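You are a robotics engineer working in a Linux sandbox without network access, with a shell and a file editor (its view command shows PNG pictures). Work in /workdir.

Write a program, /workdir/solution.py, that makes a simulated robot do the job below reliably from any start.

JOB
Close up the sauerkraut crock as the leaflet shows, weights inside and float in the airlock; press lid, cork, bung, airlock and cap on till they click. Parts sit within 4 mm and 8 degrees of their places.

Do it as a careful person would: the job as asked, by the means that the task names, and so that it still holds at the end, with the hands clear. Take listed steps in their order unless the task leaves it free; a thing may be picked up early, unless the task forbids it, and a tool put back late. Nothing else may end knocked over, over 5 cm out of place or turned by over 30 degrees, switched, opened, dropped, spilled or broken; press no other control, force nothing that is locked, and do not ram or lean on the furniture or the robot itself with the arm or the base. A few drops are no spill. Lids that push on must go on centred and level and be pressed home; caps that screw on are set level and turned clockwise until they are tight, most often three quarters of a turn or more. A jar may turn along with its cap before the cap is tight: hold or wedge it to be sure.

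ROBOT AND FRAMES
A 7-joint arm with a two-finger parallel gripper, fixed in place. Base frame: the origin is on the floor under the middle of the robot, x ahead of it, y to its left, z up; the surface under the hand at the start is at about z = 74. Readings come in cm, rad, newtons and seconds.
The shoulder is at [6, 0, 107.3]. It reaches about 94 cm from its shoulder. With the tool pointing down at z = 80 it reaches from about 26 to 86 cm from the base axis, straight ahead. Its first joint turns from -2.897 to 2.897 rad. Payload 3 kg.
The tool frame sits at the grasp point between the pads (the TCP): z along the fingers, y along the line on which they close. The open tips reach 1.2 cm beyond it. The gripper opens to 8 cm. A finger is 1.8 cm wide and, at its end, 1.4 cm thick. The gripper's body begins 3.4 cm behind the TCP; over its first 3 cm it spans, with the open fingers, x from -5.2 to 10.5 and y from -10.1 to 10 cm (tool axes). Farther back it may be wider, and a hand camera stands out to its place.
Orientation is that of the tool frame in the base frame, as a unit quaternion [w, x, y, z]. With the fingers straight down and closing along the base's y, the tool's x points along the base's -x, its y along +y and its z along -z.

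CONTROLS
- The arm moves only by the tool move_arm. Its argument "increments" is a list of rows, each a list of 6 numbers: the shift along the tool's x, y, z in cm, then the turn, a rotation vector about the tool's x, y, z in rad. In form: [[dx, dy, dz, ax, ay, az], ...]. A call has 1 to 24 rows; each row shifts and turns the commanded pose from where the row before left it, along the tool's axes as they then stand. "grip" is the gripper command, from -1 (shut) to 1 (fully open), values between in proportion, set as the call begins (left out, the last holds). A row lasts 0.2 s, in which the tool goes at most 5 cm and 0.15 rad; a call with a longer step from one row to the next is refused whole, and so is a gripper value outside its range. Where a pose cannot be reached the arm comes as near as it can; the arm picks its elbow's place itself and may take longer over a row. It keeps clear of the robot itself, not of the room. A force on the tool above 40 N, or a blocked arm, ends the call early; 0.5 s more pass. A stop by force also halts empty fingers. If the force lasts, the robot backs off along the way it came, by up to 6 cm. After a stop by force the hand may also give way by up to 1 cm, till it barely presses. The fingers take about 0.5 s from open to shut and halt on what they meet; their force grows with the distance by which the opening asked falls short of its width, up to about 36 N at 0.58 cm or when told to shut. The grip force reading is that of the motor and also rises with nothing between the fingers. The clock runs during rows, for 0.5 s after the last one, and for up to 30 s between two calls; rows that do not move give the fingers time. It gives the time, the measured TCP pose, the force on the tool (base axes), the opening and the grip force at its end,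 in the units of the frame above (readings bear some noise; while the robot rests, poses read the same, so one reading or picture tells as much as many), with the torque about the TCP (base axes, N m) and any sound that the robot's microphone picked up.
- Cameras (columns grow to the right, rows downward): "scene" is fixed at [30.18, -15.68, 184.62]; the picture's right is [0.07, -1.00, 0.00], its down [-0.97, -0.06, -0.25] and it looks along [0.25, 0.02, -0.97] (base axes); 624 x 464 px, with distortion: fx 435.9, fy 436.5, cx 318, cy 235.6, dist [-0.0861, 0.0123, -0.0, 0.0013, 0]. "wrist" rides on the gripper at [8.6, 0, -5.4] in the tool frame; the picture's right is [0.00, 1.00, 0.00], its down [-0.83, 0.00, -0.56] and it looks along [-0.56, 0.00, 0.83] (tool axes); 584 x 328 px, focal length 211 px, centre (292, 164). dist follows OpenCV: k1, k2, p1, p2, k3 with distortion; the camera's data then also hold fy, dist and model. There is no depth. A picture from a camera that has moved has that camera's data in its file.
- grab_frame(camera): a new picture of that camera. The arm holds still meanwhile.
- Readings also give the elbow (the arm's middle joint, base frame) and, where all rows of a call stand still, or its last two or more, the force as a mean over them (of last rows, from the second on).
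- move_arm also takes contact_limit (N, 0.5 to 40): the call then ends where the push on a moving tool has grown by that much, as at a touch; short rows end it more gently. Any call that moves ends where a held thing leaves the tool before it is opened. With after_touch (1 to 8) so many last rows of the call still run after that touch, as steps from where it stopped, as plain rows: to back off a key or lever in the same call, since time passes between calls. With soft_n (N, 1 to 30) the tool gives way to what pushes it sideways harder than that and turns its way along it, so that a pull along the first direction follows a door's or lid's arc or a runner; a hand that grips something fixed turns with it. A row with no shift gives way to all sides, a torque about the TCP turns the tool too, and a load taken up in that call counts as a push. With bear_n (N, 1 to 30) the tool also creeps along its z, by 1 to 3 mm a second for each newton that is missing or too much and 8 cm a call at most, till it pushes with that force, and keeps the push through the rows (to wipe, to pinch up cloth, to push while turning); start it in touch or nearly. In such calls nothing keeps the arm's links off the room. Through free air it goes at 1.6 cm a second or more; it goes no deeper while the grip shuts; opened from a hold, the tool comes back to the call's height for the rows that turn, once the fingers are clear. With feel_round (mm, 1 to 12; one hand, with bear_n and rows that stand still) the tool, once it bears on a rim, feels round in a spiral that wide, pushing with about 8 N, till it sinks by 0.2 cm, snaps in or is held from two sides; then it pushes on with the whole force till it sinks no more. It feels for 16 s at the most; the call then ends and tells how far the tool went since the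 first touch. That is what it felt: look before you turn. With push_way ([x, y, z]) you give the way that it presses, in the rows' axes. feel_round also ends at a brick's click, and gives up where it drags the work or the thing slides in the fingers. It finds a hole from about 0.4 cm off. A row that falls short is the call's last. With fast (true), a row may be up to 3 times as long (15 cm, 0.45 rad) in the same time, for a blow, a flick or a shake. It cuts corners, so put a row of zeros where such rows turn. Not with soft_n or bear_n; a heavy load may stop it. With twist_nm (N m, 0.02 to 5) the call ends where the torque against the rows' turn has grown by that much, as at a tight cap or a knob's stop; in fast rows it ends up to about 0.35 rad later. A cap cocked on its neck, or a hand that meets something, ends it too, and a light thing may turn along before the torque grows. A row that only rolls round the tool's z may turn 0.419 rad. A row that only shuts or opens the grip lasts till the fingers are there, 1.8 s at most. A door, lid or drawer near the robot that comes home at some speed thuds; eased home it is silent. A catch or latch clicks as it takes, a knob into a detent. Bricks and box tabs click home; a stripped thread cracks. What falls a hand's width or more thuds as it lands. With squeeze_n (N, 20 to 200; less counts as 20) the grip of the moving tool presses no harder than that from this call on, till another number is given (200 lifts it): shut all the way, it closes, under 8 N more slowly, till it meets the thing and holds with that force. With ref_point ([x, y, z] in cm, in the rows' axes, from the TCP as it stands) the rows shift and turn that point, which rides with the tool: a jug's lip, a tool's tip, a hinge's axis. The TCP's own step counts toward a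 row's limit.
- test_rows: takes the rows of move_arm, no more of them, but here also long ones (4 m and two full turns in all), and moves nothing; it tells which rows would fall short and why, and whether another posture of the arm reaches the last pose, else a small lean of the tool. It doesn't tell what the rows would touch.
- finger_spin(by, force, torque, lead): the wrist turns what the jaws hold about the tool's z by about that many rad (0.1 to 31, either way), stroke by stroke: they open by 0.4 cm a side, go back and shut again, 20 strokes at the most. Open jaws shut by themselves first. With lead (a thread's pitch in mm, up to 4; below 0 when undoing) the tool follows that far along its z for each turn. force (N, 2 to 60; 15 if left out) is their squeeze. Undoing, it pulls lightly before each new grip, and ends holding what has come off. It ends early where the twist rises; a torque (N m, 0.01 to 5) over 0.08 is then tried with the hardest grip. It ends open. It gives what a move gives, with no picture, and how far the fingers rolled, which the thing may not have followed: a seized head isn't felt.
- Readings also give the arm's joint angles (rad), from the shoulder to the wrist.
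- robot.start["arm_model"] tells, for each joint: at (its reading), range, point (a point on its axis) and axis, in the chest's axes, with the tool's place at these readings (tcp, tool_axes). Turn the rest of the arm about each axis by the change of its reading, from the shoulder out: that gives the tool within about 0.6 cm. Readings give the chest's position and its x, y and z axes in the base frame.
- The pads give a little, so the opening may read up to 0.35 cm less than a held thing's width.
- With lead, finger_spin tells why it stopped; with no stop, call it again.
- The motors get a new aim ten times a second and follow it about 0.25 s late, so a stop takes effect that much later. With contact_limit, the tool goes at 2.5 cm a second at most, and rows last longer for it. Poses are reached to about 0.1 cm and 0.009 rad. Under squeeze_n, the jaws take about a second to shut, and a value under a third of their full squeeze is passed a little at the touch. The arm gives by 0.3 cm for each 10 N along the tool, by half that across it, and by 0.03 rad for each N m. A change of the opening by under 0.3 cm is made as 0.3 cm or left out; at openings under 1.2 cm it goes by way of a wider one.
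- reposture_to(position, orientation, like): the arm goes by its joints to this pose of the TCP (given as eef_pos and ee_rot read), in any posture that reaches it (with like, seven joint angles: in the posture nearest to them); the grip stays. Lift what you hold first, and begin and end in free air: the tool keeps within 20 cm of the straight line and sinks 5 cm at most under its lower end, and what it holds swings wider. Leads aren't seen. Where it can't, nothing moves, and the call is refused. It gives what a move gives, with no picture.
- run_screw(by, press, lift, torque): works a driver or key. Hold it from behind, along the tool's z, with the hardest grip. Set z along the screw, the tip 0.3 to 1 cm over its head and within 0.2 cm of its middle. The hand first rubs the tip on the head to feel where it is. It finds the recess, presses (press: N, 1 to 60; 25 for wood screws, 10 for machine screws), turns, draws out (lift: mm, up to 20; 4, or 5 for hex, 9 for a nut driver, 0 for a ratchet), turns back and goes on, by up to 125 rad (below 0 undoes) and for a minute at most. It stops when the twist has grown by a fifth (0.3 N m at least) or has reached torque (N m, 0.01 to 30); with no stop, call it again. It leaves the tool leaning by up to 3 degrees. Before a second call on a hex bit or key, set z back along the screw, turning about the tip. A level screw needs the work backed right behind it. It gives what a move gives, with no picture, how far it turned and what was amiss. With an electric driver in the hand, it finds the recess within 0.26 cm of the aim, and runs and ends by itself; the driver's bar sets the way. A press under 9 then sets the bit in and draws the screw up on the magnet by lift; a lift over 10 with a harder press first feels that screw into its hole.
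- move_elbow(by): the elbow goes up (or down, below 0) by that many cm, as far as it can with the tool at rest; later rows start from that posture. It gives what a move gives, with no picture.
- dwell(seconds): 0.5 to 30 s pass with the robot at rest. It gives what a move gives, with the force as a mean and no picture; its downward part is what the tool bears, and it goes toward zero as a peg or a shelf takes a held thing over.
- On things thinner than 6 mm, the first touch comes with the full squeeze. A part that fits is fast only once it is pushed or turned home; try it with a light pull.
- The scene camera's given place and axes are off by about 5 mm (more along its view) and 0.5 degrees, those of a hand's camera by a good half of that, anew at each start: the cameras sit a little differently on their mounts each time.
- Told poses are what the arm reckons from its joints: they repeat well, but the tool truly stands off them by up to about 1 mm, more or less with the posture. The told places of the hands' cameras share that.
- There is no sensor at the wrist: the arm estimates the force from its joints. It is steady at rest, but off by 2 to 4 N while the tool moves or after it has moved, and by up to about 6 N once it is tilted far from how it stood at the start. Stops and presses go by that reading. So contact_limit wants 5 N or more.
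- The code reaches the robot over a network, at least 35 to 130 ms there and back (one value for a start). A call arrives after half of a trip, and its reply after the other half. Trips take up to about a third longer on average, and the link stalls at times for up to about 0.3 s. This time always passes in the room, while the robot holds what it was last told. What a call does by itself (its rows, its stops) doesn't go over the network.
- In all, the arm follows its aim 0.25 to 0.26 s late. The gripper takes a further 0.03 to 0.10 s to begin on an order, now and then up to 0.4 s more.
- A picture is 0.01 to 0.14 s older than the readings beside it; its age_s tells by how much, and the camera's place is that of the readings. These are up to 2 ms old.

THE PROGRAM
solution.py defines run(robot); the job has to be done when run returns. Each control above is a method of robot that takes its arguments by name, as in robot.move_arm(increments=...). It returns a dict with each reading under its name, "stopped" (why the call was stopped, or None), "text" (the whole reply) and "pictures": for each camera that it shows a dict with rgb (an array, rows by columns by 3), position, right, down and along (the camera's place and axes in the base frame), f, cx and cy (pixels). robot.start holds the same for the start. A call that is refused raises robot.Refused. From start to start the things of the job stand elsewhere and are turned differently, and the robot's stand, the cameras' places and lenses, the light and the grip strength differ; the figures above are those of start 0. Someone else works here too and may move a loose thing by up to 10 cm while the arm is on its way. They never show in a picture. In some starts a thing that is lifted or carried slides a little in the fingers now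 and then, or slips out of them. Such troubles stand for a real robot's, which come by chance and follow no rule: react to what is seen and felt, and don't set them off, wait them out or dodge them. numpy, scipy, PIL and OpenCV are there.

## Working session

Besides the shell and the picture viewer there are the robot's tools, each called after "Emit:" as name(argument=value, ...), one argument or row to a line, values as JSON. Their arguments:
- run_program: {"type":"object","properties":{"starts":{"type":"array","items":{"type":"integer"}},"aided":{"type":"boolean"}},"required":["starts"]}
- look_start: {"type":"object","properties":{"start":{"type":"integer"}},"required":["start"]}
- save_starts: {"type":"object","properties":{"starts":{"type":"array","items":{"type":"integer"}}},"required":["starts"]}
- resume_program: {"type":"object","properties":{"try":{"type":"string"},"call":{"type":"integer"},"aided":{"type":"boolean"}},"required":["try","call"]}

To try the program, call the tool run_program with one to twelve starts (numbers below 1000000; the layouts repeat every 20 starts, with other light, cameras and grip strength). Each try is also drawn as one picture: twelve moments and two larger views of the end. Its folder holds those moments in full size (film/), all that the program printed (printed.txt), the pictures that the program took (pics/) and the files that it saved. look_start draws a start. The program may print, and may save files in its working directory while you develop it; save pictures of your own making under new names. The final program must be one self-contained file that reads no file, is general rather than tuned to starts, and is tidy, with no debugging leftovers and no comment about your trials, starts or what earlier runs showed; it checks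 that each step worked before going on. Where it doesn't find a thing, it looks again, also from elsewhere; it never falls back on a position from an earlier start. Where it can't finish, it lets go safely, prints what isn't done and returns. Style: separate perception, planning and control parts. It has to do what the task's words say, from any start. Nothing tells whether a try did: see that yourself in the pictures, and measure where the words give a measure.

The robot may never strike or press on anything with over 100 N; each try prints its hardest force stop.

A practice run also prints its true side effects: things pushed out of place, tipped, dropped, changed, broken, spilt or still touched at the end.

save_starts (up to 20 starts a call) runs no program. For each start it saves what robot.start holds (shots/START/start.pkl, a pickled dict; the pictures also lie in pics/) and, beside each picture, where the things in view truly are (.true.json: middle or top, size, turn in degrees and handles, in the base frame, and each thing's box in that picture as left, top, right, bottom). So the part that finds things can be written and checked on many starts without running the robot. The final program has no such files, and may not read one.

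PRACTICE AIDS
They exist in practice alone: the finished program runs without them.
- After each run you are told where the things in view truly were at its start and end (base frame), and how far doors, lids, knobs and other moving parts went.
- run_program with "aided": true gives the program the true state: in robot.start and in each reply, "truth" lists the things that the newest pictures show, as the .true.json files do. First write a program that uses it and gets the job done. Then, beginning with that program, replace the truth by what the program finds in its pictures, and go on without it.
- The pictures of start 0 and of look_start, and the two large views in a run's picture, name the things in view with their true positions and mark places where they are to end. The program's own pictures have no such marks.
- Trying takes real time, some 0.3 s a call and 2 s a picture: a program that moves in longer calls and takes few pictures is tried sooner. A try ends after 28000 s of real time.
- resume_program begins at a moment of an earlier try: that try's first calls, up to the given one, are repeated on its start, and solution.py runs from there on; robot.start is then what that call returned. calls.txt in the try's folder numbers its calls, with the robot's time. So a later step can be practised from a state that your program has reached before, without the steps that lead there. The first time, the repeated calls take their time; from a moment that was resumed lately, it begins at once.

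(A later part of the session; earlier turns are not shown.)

```bash
cd /workdir; cat src/00_head.py src/10_shapes.py src/15_parts.py src/17_hand.py
```

```text
"""Close a sauerkraut crock: plate, two weights, lid, cork, bung, airlock, float, cap.

Sections: geometry, part models, perception, planning, control, job.
Lengths are in cm, angles in rad; a pose is a 4 x 4 matrix in the base frame.
"""
import collections
import copy
import functools
import itertools

import cv2
import numpy as np
from scipy import ndimage
from scipy.spatial import cKDTree
from scipy.spatial.transform import Rotation

# ======================================================================================
# Geometry
# ======================================================================================

X, Y, Z = np.eye(3)
DEG = np.pi / 180
norm = np.linalg.norm


def unit(v):
    v = np.asarray(v, float)
    return v / (norm(v, axis=-1, keepdims=True) + 1e-12)


def rot(v):
    return cv2.Rodrigues(np.array(v, float))[0]


def rotvec(R):
    return Rotation.from_matrix(R).as_rotvec()


def pose(p=(0, 0, 0), R=None):
    T = np.eye(4)
    T[:3, 3] = p
    if R is not None:
        T[:3, :3] = R
    return T


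def inv(T):
    return pose(-T[:3, :3].T @ T[:3, 3], T[:3, :3].T)


def apply(T, points):
    return np.asarray(points, float) @ T[:3, :3].T + T[:3, 3]


def shifted(T, by):
    return pose(T[:3, 3] + by, T[:3, :3])


def between(A, B, share):
    """The pose that lies the given share of the way from A to B."""
    turn = rotvec(A[:3, :3].T @ B[:3, :3])
    return pose(A[:3, 3] + share * (B[:3, 3] - A[:3, 3]), A[:3, :3] @ rot(share * turn))


def apart(A, B):
    """Distance and angle between two poses."""
    return norm(A[:3, 3] - B[:3, 3]), norm(rotvec(A[:3, :3].T @ B[:3, :3]))


def heading(v):
    return float(np.arctan2(v[1], v[0]))


def level(angle):
    """The horizontal unit vector with that heading."""
    return np.array([np.cos(angle), np.sin(angle), 0.0])


def wrap(angle):
    return (angle + np.pi) % (2 * np.pi) - np.pi


def angle_between(a, b):
    return float(np.arccos(np.clip(unit(a) @ unit(b), -1, 1)))


def turn_onto(a, b):
    """The smallest rotation that takes direction a to direction b."""
    return rot(unit(np.cross(a, b)) * angle_between(a, b))


def tool_axes(yaw, pitch=0.0, roll=0.0):
    """Fingers down with the camera behind them along the heading yaw; pitch swings them forward."""
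    return rot(yaw * Z) @ rot(-pitch * Y) @ rot(roll * X) @ np.diag([-1.0, 1.0, -1.0])


def box_corners(xs, ys, zs):
    return np.array(list(itertools.product(xs, ys, zs)), float)


def displacement(change, axes, pivot):
    """The motion that shifts along the axes and turns about the pivot by six numbers."""
    R = rot(axes @ change[3:])
    return pose(pivot + axes @ change[:3] - R @ pivot, R)


def grid(*ranges):
    """Offsets from (half width, step) for x, y and z."""
    return box_corners(*(step * np.arange(-round(half / step), round(half / step) + 1) for half, step in ranges))


# ======================================================================================
# Part models
# ======================================================================================


class Section:
    """A polygon with a fast inside test; a thin skin counts as outside."""

    CELL = 0.02

    def __init__(self, polygon):
        polygon = np.asarray(polygon, float)
        self.low = polygon.min(0) - 5 * self.CELL
        cells = np.round((polygon - self.low) / self.CELL).astype(np.int32)
        grid = np.zeros(cells.max(0)[::-1] + 6, np.uint8)
        self.grid = cv2.erode(cv2.fillPoly(grid, [cells], 1), np.ones((5, 5), np.uint8)) > 0

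    def contains(self, a, b):
        i = np.clip((a - self.low[0]) / self.CELL + 0.5, 0, self.grid.shape[1] - 1).astype(int)
        j = np.clip((b - self.low[1]) / self.CELL + 0.5, 0, self.grid.shape[0] - 1).astype(int)
        return self.grid[j, i]


def line_points(a, b, step):
    """Evenly spread points between a and b, and the line's direction at each."""
    a, b = np.asarray(a, float), np.asarray(b, float)
    count = max(1, int(round(norm(b - a) / step)))
    points = a + (np.arange(count)[:, None] + 0.5) / count * (b - a)
    return points, np.tile(unit(b - a), (count, 1))


def ring_points(radius, height, step):
    angles = np.linspace(0, 2 * np.pi, max(12, int(2 * np.pi * radius / step)), endpoint=False)
    out = np.c_[np.cos(angles), np.sin(angles), 0 * angles]
    return radius * out + height * Z, np.cross(Z, out)


def joined(pairs):
    pairs = list(pairs) or [(np.zeros((0, 3)), np.zeros((0, 3)))]
    return np.vstack([p[0] for p in pairs]), np.vstack([p[1] for p in pairs])


class Lathe:
    """A solid of revolution. profile runs from the axis over the outside and back to the axis, as
    (radius, height); rims are the circles and sides the stretches that show as edges."""

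    def __init__(self, profile, rims, sides=(), at=(0.0, 0.0)):
        self.profile, self.rims, self.sides = np.array(profile, float), rims, sides
        self.at = np.array([at[0], at[1], 0.0])
        self.section = Section(np.vstack([self.profile, self.profile[::-1] * [-1, 1]]))

    def contains(self, p):
        return self.section.contains(np.hypot(p[..., 0] - self.at[0], p[..., 1] - self.at[1]), p[..., 2])

    def edges(self, eye, step):
        eye = eye - self.at
        found = [ring_points(r, z, step) for r, z in self.rims]
        for (r0, z0), (r1, z1) in self.sides:
            cosine = (r0 + (r1 - r0) * (eye[2] - z0) / (z1 - z0)) / (np.hypot(eye[0], eye[1]) + 1e-9)
            if abs(cosine) < 0.98:
                for sign in (-1, 1):
                    out = level(heading(eye) + sign * np.arccos(cosine))
                    found.append(line_points(r0 * out + z0 * Z, r1 * out + z1 * Z, step))
        points, tangents = joined(found)
        return points + self.at, tangents

    def surface(self, step):
        places = [p for a, b in zip(self.profile, self.profile[1:]) for p in line_points(a, b, step)[0]]
        return np.vstack([ring_points(r, z, step)[0] for r, z in places + list(self.profile)]) + self.at


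class Prism:
    """An upright prism. corners are the polygon's points whose upright edges are sharp."""

    def __init__(self, polygon, low, high, corners=(), foot=True):
        self.polygon, self.low, self.high = np.array(polygon, float), low, high
        self.corners, self.foot = corners, foot
        self.section = Section(self.polygon)

    def contains(self, p):
        inside = self.section.contains(p[..., 0], p[..., 1])
        return inside & (p[..., 2] > self.low - 0.01) & (p[..., 2] < self.high - 0.04)

    def border(self, height, step):
        loop = np.c_[self.polygon, np.full(len(self.polygon), height)]
        points, tangents = joined(line_points(a, b, 0.05) for a, b in zip(loop, np.roll(loop, -1, 0)))
        every = max(1, int(step / 0.05))
        return points[every // 2::every], tangents[every // 2::every]

    def edges(self, eye, step):
        found = [self.border(self.high, step)] + ([self.border(self.low, step)] if self.foot else [])
        found += [line_points((*self.polygon[i], self.low), (*self.polygon[i], self.high), step)
                  for i in self.corners]
        return joined(found)

    def surface(self, step):
        heights = np.linspace(self.low, self.high, 2 + int((self.high - self.low) / step))
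        low, high = self.polygon.min(0), self.polygon.max(0)
        top = box_corners(np.arange(low[0] + step / 2, high[0], step),
                          np.arange(low[1] + step / 2, high[1], step), [self.high])
        top = top[self.section.contains(top[:, 0], top[:, 1])]
        return np.vstack([self.border(z, step)[0] for z in heights] + [top])


class Shape:
    """A union of solids in a part's own frame: z is up when it is fitted, the origin at its foot."""

    def __init__(self, *solids, step=0.6):
        self.solids = solids
        self.points = np.vstack([s.surface(step) for s in solids])
        self.height = self.points[:, 2].max()
        self.middle = (self.points.min(0) + self.points.max(0)) / 2
        self.reach = norm(self.points - self.middle, axis=1).max()

    def contains(self, p):
        return np.any([s.contains(p) for s in self.solids], axis=0)

    def hides(self, points, eye):
        """Which of the points lie behind this shape as seen from eye (all in the shape's frame)."""
        way = unit(eye - points)
        nearest = np.sum((self.middle - points) * way, axis=1)
        chord = self.reach ** 2 - np.sum((points + nearest[:, None] * way - self.middle) ** 2, axis=1)
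        first, last = (np.maximum(nearest + side * np.sqrt(np.maximum(chord, 0)), 0) for side in (-1, 1))
        hidden = last > first
        steps = first[hidden, None] + (last - first)[hidden, None] * np.linspace(0.08, 1, 48) ** 2
        hidden[hidden] = self.contains(points[hidden, None] + steps[..., None] * way[hidden, None]).any(axis=1)
        return hidden

    def edges(self, eye, step):
        points, tangents = joined(s.edges(eye, step) for s in self.solids)
        seen = ~self.hides(points, eye)
        return points[seen], tangents[seen]


def rectangle(x0, x1, y0, y1):
    return [(x0, y0), (x1, y0), (x1, y1), (x0, y1)]


def half_disc(radius, notch, gap):
    """The outline of a weight: the part of a ring with y above gap."""
    arcs = [np.linspace(np.arcsin(gap / r), np.pi - np.arcsin(gap / r), n) for r, n in ((radius, 40), (notch, 10))]
    return [radius * level(a)[:2] for a in arcs[0]] + [notch * level(a)[:2] for a in arcs[1][::-1]]


def plug(foot, top, height, bore=0.0):
    """A tapered plug, narrow end down."""
    profile = [(bore, 0), (foot, 0), (top, height), (bore, height)]
    rims = [(foot, 0), (top, height)] + ([(bore, height)] if bore else [])
    return Lathe(profile, rims, [((foot, 0), (top, height))])


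def collar(radius, bore, low, high, floor, at=(0.0, 0.0)):
    profile = [(0, floor - 0.2), (radius, floor - 0.2), (radius, high), (bore, high), (bore, floor), (0, floor)]
    return Lathe(profile, [(radius, high), (bore, high)], [((radius, low), (radius, high))], at)

CORK_HOLE = (4.9, 0.0)

SHAPES = {
    "crock": Shape(Lathe([(0, 0), (7.2, 0), (7.35, 12), (6.4, 12), (6.4, 6.5), (0, 6.5)],
                         rims=[(7.2, 0), (7.35, 12), (6.4, 12), (6.4, 6.5)], sides=[((7.2, 0), (7.35, 12))])),
    "plate": Shape(Lathe([(0, 0), (6.1, 0), (6.1, 0.6), (0.9, 0.6), (0.9, 4.2), (0, 4.2)],
                         rims=[(6.1, 0), (6.1, 0.6), (0.9, 4.2)], sides=[((0.9, 0.6), (0.9, 4.2))])),
    "weight": Shape(Prism(half_disc(6.0, 1.2, 0.25), 0, 1.6, corners=(0, 39, 40, 49)),
                    Prism(rectangle(-0.6, 0.6, 1.7, 4.9), 1.6, 3.2, corners=range(4), foot=False)),
    "lid": Shape(Lathe([(0, 0), (6.3, 0), (6.3, 0.8), (7.6, 0.8), (7.6, 1.6), (0, 1.6)],
                       rims=[(7.6, 0.8), (7.6, 1.6)]),
                 collar(2.2, 1.22, 1.6, 3.6, 1.6), collar(1.4, 0.89, 1.6, 2.8, 1.6, CORK_HOLE)),
    "cork": Shape(plug(0.81, 1.05, 2.7)),
    "bung": Shape(plug(1.1, 1.3, 2.9, bore=0.5)),
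    "airlock": Shape(Lathe([(0, 0), (0.45, 0), (0.45, 2.8), (1.8, 3.05), (1.8, 8), (0, 8)],
                           rims=[(0.45, 0), (1.8, 3.05), (1.8, 8)],
                           sides=[((0.45, 0), (0.45, 2.8)), ((1.8, 3.05), (1.8, 8))])),
    "float": Shape(plug(1.1, 1.1, 3.0)),
    "cap": Shape(plug(2.15, 2.15, 1.3)),
    "stand": Shape(Prism(rectangle(-3.5, 3.5, -3.5, 3.5), 0, 2.6, corners=range(4))),
    "camera": Shape(Lathe([(0, -8), (8, -8), (8, 8), (0, 8)], rims=[]), step=2.0),
    "leaflet": Shape(Prism([(-9.65, 0), (9.65, 0), (5.45, 26.5)], -21, 21, corners=(0, 2)), step=1.0),
}

# Each part's colour against the table's: brightness, red over green, green over blue (logarithms).
TINTS = {"crock": (0.2, -0.33, -0.08), "plate": (0.67, -0.33, -0.29), "weight": (-0.45, 0.1, -0.05),
         "lid": (0.5, -0.19, -0.08), "cork": (0.2, -0.05, 0.01), "bung": (-0.4, 0.67, -0.04),
         "airlock": (0.35, -0.38, -0.3), "float": (0.72, -0.33, -0.29), "cap": (-0.15, 0.97, -0.24),
         "stand": (-0.45, 0.03, -0.12)}


def lying(kind, slope, height):
    """A round part on its side, its top toward x and its middle at that height over the origin."""
    R = rot((np.pi / 2 - slope) * Y)
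    return pose(height * Z - R @ SHAPES[kind].middle, R)


def standing(kind):
    return pose(-SHAPES[kind].middle * [1, 1, 0])


# The ways in which each kind can rest on a table at height 0, the usual one first.
RESTS = {kind: [standing(kind)] for kind in SHAPES}
RESTS["leaflet"] = [pose(R=rot(np.pi / 2 * X))]
RESTS["cork"].insert(0, lying("cork", 5 * DEG, 0.93))
RESTS["airlock"].insert(0, lying("airlock", 0, 1.8))
RESTS["bung"].append(lying("bung", 4 * DEG, 1.2))
RESTS["float"].append(lying("float", 0, 1.1))
ROUND = {"crock", "plate", "cork", "bung", "airlock", "float", "cap"}


class Thing:
    """A part of some kind at a pose."""

    def __init__(self, kind, at, shape=None):
        self.kind, self.shape, self.pose = kind, shape or SHAPES[kind], at
        self.middle = apply(at, self.shape.middle)

    def moved(self, motion):
        return Thing(self.kind, motion @ self.pose, self.shape)

    def turned(self, angle, axis=Z):
        return self.moved(displacement(np.r_[0, 0, 0, angle * axis], np.eye(3), self.middle))

    @property
    def points(self):
        return apply(self.pose, self.shape.points)

    def samples(self, count):
        return apply(self.pose, self.shape.points[::max(1, len(self.shape.points) // count)])

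    @property
    def lies(self):
        return abs(self.pose[2, 2]) < 0.5

    @property
    def has_heading(self):
        return self.kind not in ROUND or self.lies

    def hides(self, points, eye):
        back = inv(self.pose)
        return self.shape.hides(apply(back, points), apply(back, eye))

    def edges(self, eye, step):
        points, tangents = self.shape.edges(apply(inv(self.pose), eye), step)
        return apply(self.pose, points), tangents @ self.pose[:3, :3].T


class Assembly:
    """Things that act as one shape. Only the firm ones lend it their edges."""

    def __init__(self, firm, loose):
        self.firm, self.members = firm, firm + loose
        self.points = np.vstack([member.points for member in self.members])
        self.middle, self.height = firm[-1].middle * Z, self.points[:, 2].max()
        self.reach = max(member.shape.reach for member in firm)

    def hides(self, points, eye):
        return np.any([member.hides(points, eye) for member in self.members], axis=0)

    def edges(self, eye, step):
        points, tangents = joined(member.edges(eye, step) for member in self.firm)
        seen = ~self.hides(points, eye)
        return points[seen], tangents[seen]


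# The leaflet's steps in their order, with each part's place in the crock's frame.
SEATS = {"plate": pose(6.4 * Z), "first weight": pose(6.9 * Z), "second weight": pose(6.9 * Z, rot(np.pi * Z)),
         "lid": pose(11.2 * Z), "cork": pose((*CORK_HOLE, 13.05)), "bung": pose(13.35 * Z),
         "airlock": pose(14.5 * Z), "float": pose(18.6 * Z), "cap": pose(21.65 * Z)}
# The height of the rim that each kind has to pass; the float falls the rest of its way from the airlock's.
RIMS = {"plate": 12.0, "weight": 12.0, "lid": 12.0, "cork": 14.0, "bung": 14.8, "airlock": 16.25, "float": 22.5,
        "cap": 22.5}
FALLS = {"float": 2.1}
CLICKS = {"lid", "cork", "bung", "airlock", "cap"}
SETS_HEADING = {"first weight", "lid"}


def kind_of(name):
    return name.split()[-1]


def entry_depth(name):
    """How far a part's foot goes down past its rim before it is let go."""
    return RIMS[kind_of(name)] - SEATS[name][2, 3] - FALLS.get(name, 0.0)


def crock_with(names, at):
    """The crock at that pose with the named parts fitted."""
    parts = {name: Thing(kind_of(name), SEATS[name]) for name in names}
    crock = Thing("crock", np.eye(4))
    if "lid" in parts:
        return Thing("closed crock", at, Assembly([parts[name] for name in names if name in CLICKS], [crock]))
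    return Thing("crock", at, Assembly([crock], list(parts.values())))


FINGER_BOXES = 6

# The arm as balls: how far along the link, how far to its side, and the radius.
FOREARM = np.array([(-37, 0, 7), (-30, 0, 6.2), (-23, 0, 6), (-17, 3.5, 5.2), (-11, 7, 4.8), (-5.5, 8, 4.8),
                    (0, 8, 5.2), (0, 3.5, 5.1), (0, -1, 5.0)])
WRIST = np.array([(-22, 0, 5), (-17, 0, 5), (-13, 6, 4), (-13, -6, 4)])
BALL_RADII = np.r_[FOREARM[:, 2], WRIST[:, 2]]


@functools.lru_cache(maxsize=64)
def hand_boxes(opening):
    """The hand as boxes in the tool frame: (low corner, high corner), fingers first."""
    half = opening / 2
    finger = [((-0.9, half, -0.9), (0.9, half + 1.45, 1.28)),
              ((-1.0, half + 0.7, -2.2), (1.0, half + 2.1, -0.9)),
              ((-1.1, half + 0.2, -3.4), (1.1, half + 2.7, -2.2))]
    other = [((a[0], -b[1], a[2]), (b[0], -a[1], b[2])) for a, b in finger]
    body = [((-2.1, -10.1, -6.0), (2.1, 10.1, -3.4)), ((-2.6, -10.4, -15.5), (2.6, 10.4, -6.0)),
            ((-3.2, -6.0, -10.3), (3.2, 6.0, -5.0)), ((-4.4, -4.4, -15.5), (4.4, 4.4, -10.3)),
            ((-5.3, -2.0, -10.3), (0.0, 2.0, -4.6))]
    camera = [((7.0, -1.9, -8.8), (9.8, 1.9, -4.9)), ((2.0, -1.9, -9.8), (11.0, 1.9, -6.3))]
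    return np.array(finger + other + body + camera)


@functools.lru_cache(maxsize=64)
def hand_corners(opening):
    return np.array([box_corners(*box.T) for box in hand_boxes(opening)])


# Sharp edges of a finger that the hand's camera sees, with y counted from the pad's face.
FINGER_EDGES = np.array([[(0.87, 0.2, 0.957), (0.87, 0.8, 0.957)], [(0.87, 1.08, 0.98), (0.87, 1.3, 0.98)],
                         [(0.896, 0.927, 0.8), (0.896, 0.935, -0.4)], [(0.886, 1.434, 0.8), (0.886, 1.443, -0.4)],
                         [(0.65, 0.798, -0.6), (-0.65, 0.793, -0.6)], [(-0.87, 0.2, -0.555), (-0.87, 0.7, -0.555)],
                         [(0.963, 1.634, -0.771), (0.963, 2.46, -2.052)]])


def finger_edges(opening):
    return joined(line_points(*((ends + opening / 2 * Y) * [1, side, 1]), 0.1)
                  for ends in FINGER_EDGES for side in (1, -1))
```

```bash
cd /workdir; cat src/20_view.py src/25_fit.py src/30_find.py src/35_scene.py
```

```text
# ======================================================================================
# Perception: pictures and edge fits
# ======================================================================================

OPPONENTS = np.array([[1 / 3, 1.3, 0], [1 / 3, -1.3, 0.9], [1 / 3, 0, -0.9]], np.float32)
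BLACK_LEVEL = 15.0
FAINTEST_EDGE = 0.02


def sample(image, pixels):
    """The image's values at pixels (any shape ending in 2), interpolated."""
    flat = pixels.reshape(-1, 2).astype(np.float32)
    padded = np.resize(flat, (len(flat) // 512 + 1, 512, 2))
    values = cv2.remap(image, padded, None, cv2.INTER_LINEAR, borderMode=cv2.BORDER_REPLICATE)
    return values.reshape(-1, *image.shape[2:])[:len(flat)].reshape(pixels.shape[:-1] + image.shape[2:])


class Camera:
    """The hand's camera: its lens, and its pose in the tool frame."""

    def __init__(self, picture, tool):
        self.focal, self.centre = picture["f"], np.array([picture["cx"], picture["cy"]]) - 0.5
        self.size = np.array(picture["rgb"].shape[1::-1])
        axes = Rotation.from_matrix(np.array([picture[axis] for axis in ("right", "down", "along")]).T)
        self.mount = inv(tool) @ pose(picture["position"], axes.as_matrix())


class Sight:
    """What the camera can see with the hand at some pose and opening."""

    def __init__(self, camera, tool, opening):
        self.camera, self.tool, self.opening = camera, tool, opening

    @property
    def pose(self):
        return self.tool @ self.camera.mount

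    @property
    def eye(self):
        return self.pose[:3, 3]

    def pixel_size(self, point):
        return norm(point - self.eye) / self.camera.focal

    def project(self, points):
        local = apply(inv(self.pose), points)
        return self.camera.focal * local[..., :2] / np.maximum(local[..., 2:], 0.1) + self.camera.centre

    def frames(self, pixels):
        return np.all((pixels > 3) & (pixels < self.camera.size - 4), axis=-1)

    def shows(self, points, others):
        """Which points lie in the picture, behind neither a finger nor one of the other things."""
        eye = self.camera.mount[:3, 3]
        way = apply(inv(self.tool), points) - eye
        shown = self.frames(self.project(points))
        for box in hand_boxes(self.opening)[:FINGER_BOXES]:
            ends = (box + [[-0.1], [0.1]] - eye) / (way[..., None, :] + 1e-9)
            enter, leave = ends.min(axis=-2).max(axis=-1), ends.max(axis=-2).min(axis=-1)
            shown &= (enter > leave) | (enter > 1) | (leave < 0)
        for other in others:
            shown[shown] = ~other.hides(points[shown], self.eye)
        return shown

    def share_shown(self, thing, others):
        return self.shows(thing.samples(60), others).mean()


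class View(Sight):
    """A picture, with the pose and the opening of the hand that took it."""

    def __init__(self, camera, tool, opening, rgb):
        super().__init__(camera, tool, opening)
        self.rgb = cv2.GaussianBlur(np.asarray(rgb, np.float32), (0, 0), 0.7) + BLACK_LEVEL
        self.colour = np.log(self.rgb) @ OPPONENTS
        self.grain = self.edge_directions()

    def edge_directions(self):
        """For each pixel the edge's normal as cosine and sine of twice its angle, times its strength."""
        smooth = cv2.GaussianBlur(self.colour, (0, 0), 0.6)
        dx, dy = (cv2.Sobel(smooth, -1, *order, scale=1 / 8) for order in ((1, 0), (0, 1)))
        xx, yy, xy = (dx * dx).sum(2), (dy * dy).sum(2), (dx * dy).sum(2)
        return np.dstack([xx - yy, 2 * xy]) / (xx + yy + 0.04 ** 2)[..., None]

    def past_fingers(self):
        """A mask of the pixels that no finger covers."""
        mask = np.ones(self.rgb.shape[:2], np.float32)
        for box in hand_boxes(self.opening)[:FINGER_BOXES]:
            corners = self.project(apply(self.tool, box_corners(*(box + [[-0.15], [0.15]]).T)))
            cv2.fillConvexPoly(mask, cv2.convexHull(np.round(corners).astype(np.int32)), 0)
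        return mask

    def normals(self, points, tangents):
        """Pixels of edge points, and the edge's normal in the picture at each."""
        pixels = self.project(points)
        along = unit(self.project(points + 0.01 * tangents) - pixels)
        return pixels, np.stack([-along[:, 1], along[:, 0]], axis=1)

    def agreement(self, points, tangents, offsets):
        """For each offset, how well the shifted edge points lie along edges of the picture, summed."""
        nx, ny = self.normals(points, tangents)[1].T
        found = sample(self.grain, self.project(points + offsets[:, None]))
        return found[..., 0] @ (nx * nx - ny * ny) + found[..., 1] @ (2 * nx * ny)

    def nearest_edges(self, pixels, normals, reach):
        """How far along each normal the likeliest edge lies, and its contrast."""
        steps = np.arange(-reach - 1, reach + 1.01, 0.5)
        line = pixels[:, None] + steps[:, None] * normals[:, None]
        beside = normals[:, None, ::-1] * [1, -1]
        profile = sum(sample(self.rgb, line + side * beside) for side in (-1, 0, 1))
        change = (profile[:, 2:] - profile[:, :-2]) / profile.mean(axis=1, keepdims=True)
        slope, steps = norm(change @ OPPONENTS, axis=2), steps[2:-2]
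        before, here, after = slope[:, :-2], slope[:, 1:-1], slope[:, 2:]
        peaks = here * ((here >= after) & (here > before))
        best = np.arange(len(peaks)), (np.sqrt(peaks) * np.exp(-(steps / reach) ** 2)).argmax(axis=1)
        fine = (before - after)[best] / ((before + after - 2 * here)[best] - 1e-9)
        return steps[best[1]] + np.clip(fine / 4, -0.25, 0.25), peaks[best]

    def edge_terms(self, points, tangents, reach, axes, pivot):
        """For edge points: the way to the edges seen, its weight, and how a shift along the axes and a
        turn about the pivot would move the points toward them."""
        pixels, normals = self.normals(points, tangents)
        gaps, contrast = self.nearest_edges(pixels, normals, reach)
        local = apply(inv(self.pose), points)
        pull = np.c_[normals, -np.sum(normals * local[:, :2], axis=1) / local[:, 2]] / local[:, 2:]
        pull = self.camera.focal * pull @ self.pose[:3, :3].T
        weights = np.clip(contrast / FAINTEST_EDGE - 0.7, 0, 3) / 3
        return gaps, weights, np.c_[pull @ axes, np.cross(points - pivot, pull) @ axes]


def robust_step(terms, tolerance, spread, so_far):
    """The change of six pose numbers that closes the gaps, against their prior spread."""
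    gaps, weights, slopes = (np.concatenate(part) for part in zip(*terms))
    slopes, step = slopes * spread, np.zeros(6)
    for _ in range(6):
        trust = weights / (1 + ((gaps - slopes @ step) / tolerance) ** 2)
        step = np.linalg.solve((slopes.T * trust) @ slopes + np.eye(6),
                               (slopes.T * trust) @ gaps - so_far / np.maximum(spread, 1e-9))
    return step * spread


def calibrate(camera, views):
    """Corrects the camera's place on the hand by where the views show the fingers."""
    edges = [(apply(v.tool, p), t @ v.tool[:3, :3].T) for v in views for p, t in [finger_edges(v.opening)]]
    offsets = grid((1.2, 0.1), (0.9, 0.1), (1.2, 0.1))
    fits = sum(v.agreement(p[::2], t[::2], offsets @ v.tool[:3, :3].T) for v, (p, t) in zip(views[:3], edges))
    told, change = camera.mount, np.r_[offsets[fits.argmax()], 0, 0, 0]
    spread = np.array([0.4, 0.4, 0.4, 0.005, 0.005, 0.005])
    for reach in (4, 3, 2, 2, 0):
        camera.mount = inv(displacement(change, np.eye(3), np.zeros(3))) @ told
        if reach:
            terms = [v.edge_terms(p, t, reach, v.tool[:3, :3], v.tool[:3, 3]) for v, (p, t) in zip(views, edges)]
            change += robust_step(terms, reach / 3, spread, change)



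# How far a pose may be off: shifts along and turns about three axes.
ON_TABLE = np.array([2.0, 2.0, 0.05, 0.0, 0.0, 0.5])
IN_HAND = np.array([0.2, 0.04, 0.2, 0.004, 0.015, 0.008])
ON_SEAT = np.array([0.3, 0.3, 0.1, 0.02, 0.02, 0.1])


def seen_edges(thing, view, others, spacing=2.5):
    """Points, about spacing pixels apart, on those edges of the thing that the view can show."""
    points, tangents = thing.edges(view.eye, spacing * view.pixel_size(thing.middle))
    shown = view.shows(points, others)
    return points[shown], tangents[shown]


def clearest(thing, views, others, most):
    """The views that show most of the thing, nearest first."""
    shares = np.array([view.share_shown(thing, others) for view in views])
    merit = shares ** 2 / np.array([view.pixel_size(thing.middle) for view in views])
    return [views[i] for i in np.argsort(-merit)[:most] if shares[i] > 0.3]


def scan(thing, views, others, shift, turn, axes=np.eye(3)):
    """The thing where its edges fit best, shifted along the first two axes by up to shift and turned
    about the third by up to turn."""
    step = 1.6 * min(view.pixel_size(thing.middle) for view in views)
    offsets = grid((shift, step), (shift, step), (0, 1)) @ axes.T
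    best, best_fit = thing, -1.0
    for angle in grid((turn, min(0.2, 3 * step / thing.shape.reach)), (0, 1), (0, 1))[:, 0]:
        turned = thing.turned(angle, axes[:, 2])
        edges = [seen_edges(turned, view, others, 3.5) for view in views]
        fits = sum((v.agreement(p, t, offsets) for v, (p, t) in zip(views, edges) if len(p)), np.zeros(len(offsets)))
        fits /= sum(len(p) for p, _ in edges) + 10
        if fits.max() > best_fit:
            best, best_fit = turned.moved(pose(offsets[fits.argmax()])), fits.max()
    return best


def refine(thing, views, others, spread=ON_TABLE, axes=np.eye(3), prior=None, reaches=(3, 2, 2)):
    """The thing drawn onto the edges in the views; spread is how far it may lie from prior."""
    prior = prior or thing
    for reach in reaches:
        edges = [(view, *seen_edges(thing, view, others)) for view in views]
        terms = [view.edge_terms(p, t, reach, axes, thing.middle) for view, p, t in edges if len(p)]
        if terms:
            turn = rotvec(thing.pose[:3, :3] @ prior.pose[:3, :3].T)
            so_far = np.r_[(thing.middle - prior.middle) @ axes, turn @ axes] * (spread > 0)
            thing = thing.moved(displacement(robust_step(terms, reach / 3, spread, so_far), axes, thing.middle))
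    return thing


def support(thing, views, others):
    """How well the views bear out the thing's edges, from about 0 to 1."""
    edges = [seen_edges(thing, view, others) for view in views]
    total = sum(v.agreement(p, t, np.zeros((1, 3)))[0] for v, (p, t) in zip(views, edges) if len(p))
    return total / (sum(len(p) for p, _ in edges) + 10)



def match(thing, views, others, shift, turn):
    """A thing that rests about there, fitted to the views, and its support. A lying cork is tried
    both ways round."""
    found = [scan(thing, views, others, shift, turn * thing.has_heading)]
    if thing.lies and thing.kind in ("cork", "bung"):
        found.append(scan(found[0].turned(np.pi), views, others, 0.3, 0.3))
    found = [refine(each, views, others) for each in found]
    return max(((each, support(each, views, others)) for each in found), key=lambda pair: pair[1])

# ======================================================================================
# Perception: finding things on the table
# ======================================================================================

TABLE = 74.0
TABLE_SPREAD = np.array([0.15, 0.035, 0.05])

# The least support at which a thing counts as seen; weights and cork are faint against wood.
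FAIR_SUPPORT = {"crock": 0.38, "closed crock": 0.38, "lid": 0.45, "plate": 0.45, "stand": 0.35, "weight": 0.27,
                "airlock": 0.38, "cap": 0.5, "bung": 0.5, "float": 0.5, "cork": 0.3}


def table_hue(views):
    """The commonest strong hue in the views."""
    hues = np.vstack([view.colour[::4, ::4, 1:].reshape(-1, 2) for view in views])
    counts, *borders = np.histogram2d(*hues.T, bins=100, range=[(-1, 1)] * 2, weights=np.sum(hues ** 2, axis=1))
    peak = np.unravel_index(ndimage.gaussian_filter(counts, 1.0).argmax(), counts.shape)
    rough = np.array([border[i] + 0.01 for border, i in zip(borders, peak)])
    return np.median(hues[norm(hues - rough, axis=1) < 0.08], axis=0)


def table_colour(view, hue):
    """The table's colour in one view."""
    colours = view.colour[::4, ::4].reshape(-1, 3)
    alike = norm(colours[:, 1:] - hue, axis=1) < 0.06
    return np.r_[np.median(colours[alike if alike.any() else slice(None), 0]), hue]


def outline(thing, view):
    """The thing's convex outline in a view, in pixels."""
    points = thing.points
    ahead = apply(inv(view.pose), points)[:, 2] > 2
    return cv2.convexHull(np.round(view.project(points[ahead])).astype(np.int32)) if ahead.any() else None


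class TopView:
    """A part of the table from above, put together from views."""

    CELL = 0.4

    def __init__(self, views, hue, middle, half_width):
        self.views, self.hue = views, hue
        steps = np.arange(-half_width, half_width, self.CELL)
        self.cells = box_corners(middle[0] + steps, middle[1] + steps, [TABLE]).reshape(len(steps), -1, 3)

    def layers(self, height, others):
        """For each view the colours against the table's at that height over the cells, and their weight."""
        points = self.cells + height * Z
        for view in self.views:
            free = view.past_fingers.copy()
            for hull in (outline(other, view) for other in others):
                if hull is not None:
                    cv2.polylines(cv2.fillConvexPoly(free, hull, 0), [hull], True, 0, 3)
            pixels = view.project(points)
            weight = sample(free, pixels) * view.frames(pixels) / np.sum((points - view.eye) ** 2, axis=2) ** 2
            yield sample(view.colour, pixels) - table_colour(view, self.hue), weight

    def bare(self):
        """The cells at which some view shows the table's own colour."""
        shown = [(weight > 0) & (norm(colour[..., 1:] / TABLE_SPREAD[1:], axis=2) < 2.5)
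                 for colour, weight in self.layers(0, [])]
        return ndimage.binary_opening(ndimage.binary_closing(np.any(shown, axis=0)), iterations=2)

    def blobs(self, thing, others, allowed, by_tint):
        """Places where a patch of the thing's size stands out, by the thing's tint or by any colour."""
        points = thing.points
        height = (0.85 if thing.kind == "crock" else 0.5) * (points[:, 2].max() - TABLE)
        tint = np.array(TINTS[thing.kind]) / TABLE_SPREAD
        total, weights = 0, 1e-15
        for colour, weight in self.layers(height, others):
            if by_tint:
                share = (colour / TABLE_SPREAD) @ tint / (tint @ tint)
                share = np.clip(np.minimum(share, 3 - share), -0.5, 1.2)
            else:
                share = np.minimum(norm(colour / TABLE_SPREAD, axis=2) / 4, 1)
            total, weights = total + weight * share, weights + weight
        seen = (weights > 1e-12).astype(float)
        radius = np.sqrt(cv2.contourArea(hull_of(points)) / np.pi) / self.CELL
        inner, outer = (ndimage.gaussian_filter(total / weights, share * radius)
                        / (ndimage.gaussian_filter(seen, share * radius) + 0.1) for share in (0.55, 1.3))
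        contrast = (inner - outer) * seen
        peaks = (contrast == ndimage.maximum_filter(contrast, int(2 * radius) | 1)) & (contrast > 0.04) & allowed
        return self.cells[peaks][np.argsort(-contrast[peaks])[:5]]


def hull_of(cells):
    return cv2.convexHull(cells[:, :2].astype(np.float32))[:, 0]


def depth_within(hull, points):
    """How far points lie inside a convex polygon (below 0 outside)."""
    along = unit(np.roll(hull, -1, axis=0) - hull)
    inward = along[:, ::-1] * [-1, 1]
    return (points[..., :2] @ inward.T - np.sum(hull * inward, axis=1)).min(axis=-1)


def find_table(top):
    """The outline of the largest stretch of bare table."""
    labels, count = ndimage.label(top.bare())
    if not count:
        return None
    cells = top.cells[labels == np.bincount(labels[labels > 0]).argmax()]
    return cv2.approxPolyDP(hull_of(cells), 1.0, True)[:, 0]


def find_leaflet(top, shoulder):
    """The leaflet, by its straight foot with bare table ahead of it and beside it; or None."""
    bare, best_fit, best = top.bare().astype(np.float32), 0.6, None
    steps = np.arange(-64, 65) * top.CELL
    places = box_corners(steps, steps, [0]).reshape(len(steps), -1, 3)
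    for yaw in np.arange(-np.pi, np.pi, 3 * DEG):
        deep, wide = places @ level(yaw), np.abs(places @ level(yaw + np.pi / 2))
        paper = (deep > 0) & (deep < 3) & (wide < 21)
        ahead, beside = (deep < 0) & (deep > -2) & (wide < 21), (np.abs(deep - 1) < 2) & (np.abs(wide - 22) < 1)
        kernel = 0.6 * ahead / ahead.sum() + 0.4 * beside / beside.sum() - paper / paper.sum()
        fits = cv2.filter2D(bare, -1, kernel, borderType=cv2.BORDER_CONSTANT)
        fits *= unit(top.cells - shoulder) @ level(yaw) > 0.4
        if fits.max() > best_fit:
            foot = top.cells.reshape(-1, 3)[fits.argmax()]
            best_fit, best = fits.max(), pose(foot + 9.65 * level(yaw), rot(yaw * Z)) @ RESTS["leaflet"][0]
    return None if best is None else refine(Thing("leaflet", best), top.views, [], reaches=(5, 3))


def tint_fine(thing, views, others, hue):
    """What is taken off a thing's support where no view shows it in the colour of its kind. Glare can
    hide the colour of the large glazed parts, so their fine is small."""
    errors, wanted = [np.inf], np.array(TINTS[thing.kind])
    for view in views:
        points = thing.samples(150)
        points = points[view.shows(points, others + [thing])]
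        if len(points):
            pixels = view.project(0.85 * points + 0.15 * thing.middle)
            tint = np.median(sample(view.colour, pixels), axis=0) - table_colour(view, hue)
            errors.append(norm((tint - wanted) / (TABLE_SPREAD * [1.5, 1, 1] + 0.2 * np.abs(wanted))))
    return min(0.15 * max(min(errors) - 1.5, 0), 0.1 if thing.shape.reach > 5 else 1)


def candidates(kind, top, others, allowed):
    """Matches for a thing of that kind, the likeliest first, each with its support."""
    for by_tint, rest in itertools.product((True, False), RESTS[kind]):
        for place in top.blobs(Thing(kind, pose(TABLE * Z) @ rest), others, allowed, by_tint):
            thing = Thing(kind, pose(place) @ rest)
            views = clearest(thing, top.views, others, 3)
            if views:
                thing, fit = match(thing, views, others, 0.8 + 0.2 * thing.shape.reach, np.pi)
                yield thing, fit - tint_fine(thing, views, others, top.hue)


def find(kind, top, others, allowed):
    """The best match for a thing of that kind in the top view, or None."""
    best, best_fit = None, FAIR_SUPPORT[kind]
    for thing, fit in candidates(kind, top, others, allowed):
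        if fit > best_fit:
            best, best_fit = thing, fit
        if fit > FAIR_SUPPORT[kind] + 0.15:
            break
    return best


SEARCH_ORDER = ["crock", "lid", "plate", "stand", "first weight", "second weight", "airlock", "cap", "bung", "float",
                "cork"]


class Scene:
    """What is known of the table, of the things on it and of the part in the hand."""

    def __init__(self, shoulder):
        self.shoulder = shoulder
        self.things, self.fitted, self.mirages = {}, [], []
        self.table = self.hue = self.load = None

    def others(self, *names):
        return [thing for name, thing in self.things.items() if name not in names]

    def in_the_way(self, name, tool):
        """Whatever may hide the named thing from a hand at that pose."""
        return self.others(name) + ([self.load.moved(tool)] if self.load else [])

    def seat(self, name, spin=0.0):
        return self.things["crock"].pose @ SEATS[name] @ pose(R=rot(spin * Z))

    def note_fitted(self, name, spin):
        self.fitted = self.fitted + [name]
        self.things.pop(name, None)
        turn = pose(R=rot(spin * (name in SETS_HEADING) * Z))
        self.things["crock"] = crock_with(self.fitted, self.things["crock"].pose @ turn)

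    def foreseen(self, name):
        """The scene as it will be when that part's turn comes."""
        later = copy.copy(self)
        later.things = dict(self.things)
        for earlier in list(SEATS)[len(self.fitted):list(SEATS).index(name)]:
            later.note_fitted(earlier, 0.0)
        return later

    def whole_table(self, views):
        return TopView(views, self.hue, self.shoulder + (35, 15, 0), 85)

    def map_table(self, views):
        """Takes the table's colour and outline from the views."""
        self.hue = table_hue(views)
        table = find_table(self.whole_table(views))
        self.table = table if self.table is None else hull_of(np.vstack([self.table, table]))

    def search(self, names, views, around=None):
        """Looks in the views for the named things, all over the table or round a place."""
        top = self.whole_table(views) if around is None else TopView(views, self.hue, around, 24)
        if around is None and "leaflet" not in self.things:
            leaflet = find_leaflet(top, self.shoulder)
            if leaflet:
                self.things["leaflet"] = leaflet
        for name in sorted(names, key=SEARCH_ORDER.index):
            allowed = depth_within(self.table, top.cells) > 1
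            for mirage in self.mirages:
                if mirage.kind == kind_of(name):
                    allowed &= norm((top.cells - mirage.middle)[..., :2], axis=2) > 2
            thing = find(kind_of(name), top, self.others(name), allowed)
            if thing:
                self.things[name] = thing

    def locate(self, name, views, shift=1.0):
        """Corrects a thing's pose by the views, if they show it within shift of there."""
        thing, others = self.things[name], self.in_the_way(name, views[-1].tool)
        thing, fit = match(thing, views, others, shift, min(0.9 / thing.shape.reach, 0.35))
        if name != "crock":
            fit -= tint_fine(thing, views, others, self.hue)
        if min(fit, support(thing, views[-1:], others) + 0.1) < FAIR_SUPPORT[thing.kind]:
            return False
        self.things[name] = thing
        return True

    def trace_crock(self, views):
        """Finds the crock, with whatever is on it, where it may have been pushed to."""
        crock, others = self.things["crock"], self.in_the_way("crock", views[-1].tool)
        self.things["crock"] = scan(scan(crock, views, others, 12, 0), views, others, 0.5, np.pi * crock.has_heading)
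        if not self.locate("crock", views):
            self.things["crock"] = crock
        return self.things["crock"] is not crock

    def follow_load(self, view):
        """Corrects the pose of the part in the hand, which may have slid between the pads."""
        thing, axes, others = self.load.moved(view.tool), view.tool[:3, :3], self.others()
        slid = scan(thing, [view], others, 0.8, 0.25, axes @ np.c_[Z, X, Y])
        kept, slid = (refine(each, [view], others, IN_HAND, axes) for each in (thing, slid))
        has_slid = support(slid, [view], others) > support(kept, [view], others) + 0.08
        self.load = (slid if has_slid else kept).moved(inv(view.tool))

    def seated_part(self, name, spin, views):
        """The part as the views show it on or near its seat, or None."""
        thing, others = Thing(kind_of(name), self.seat(name, spin)), self.others(name)
        thing = refine(scan(thing, views, others, 0.6, 0.15 * thing.has_heading), views, others, ON_SEAT)
        return thing if support(thing, views, others) > 0.6 * FAIR_SUPPORT[thing.kind] else None
```

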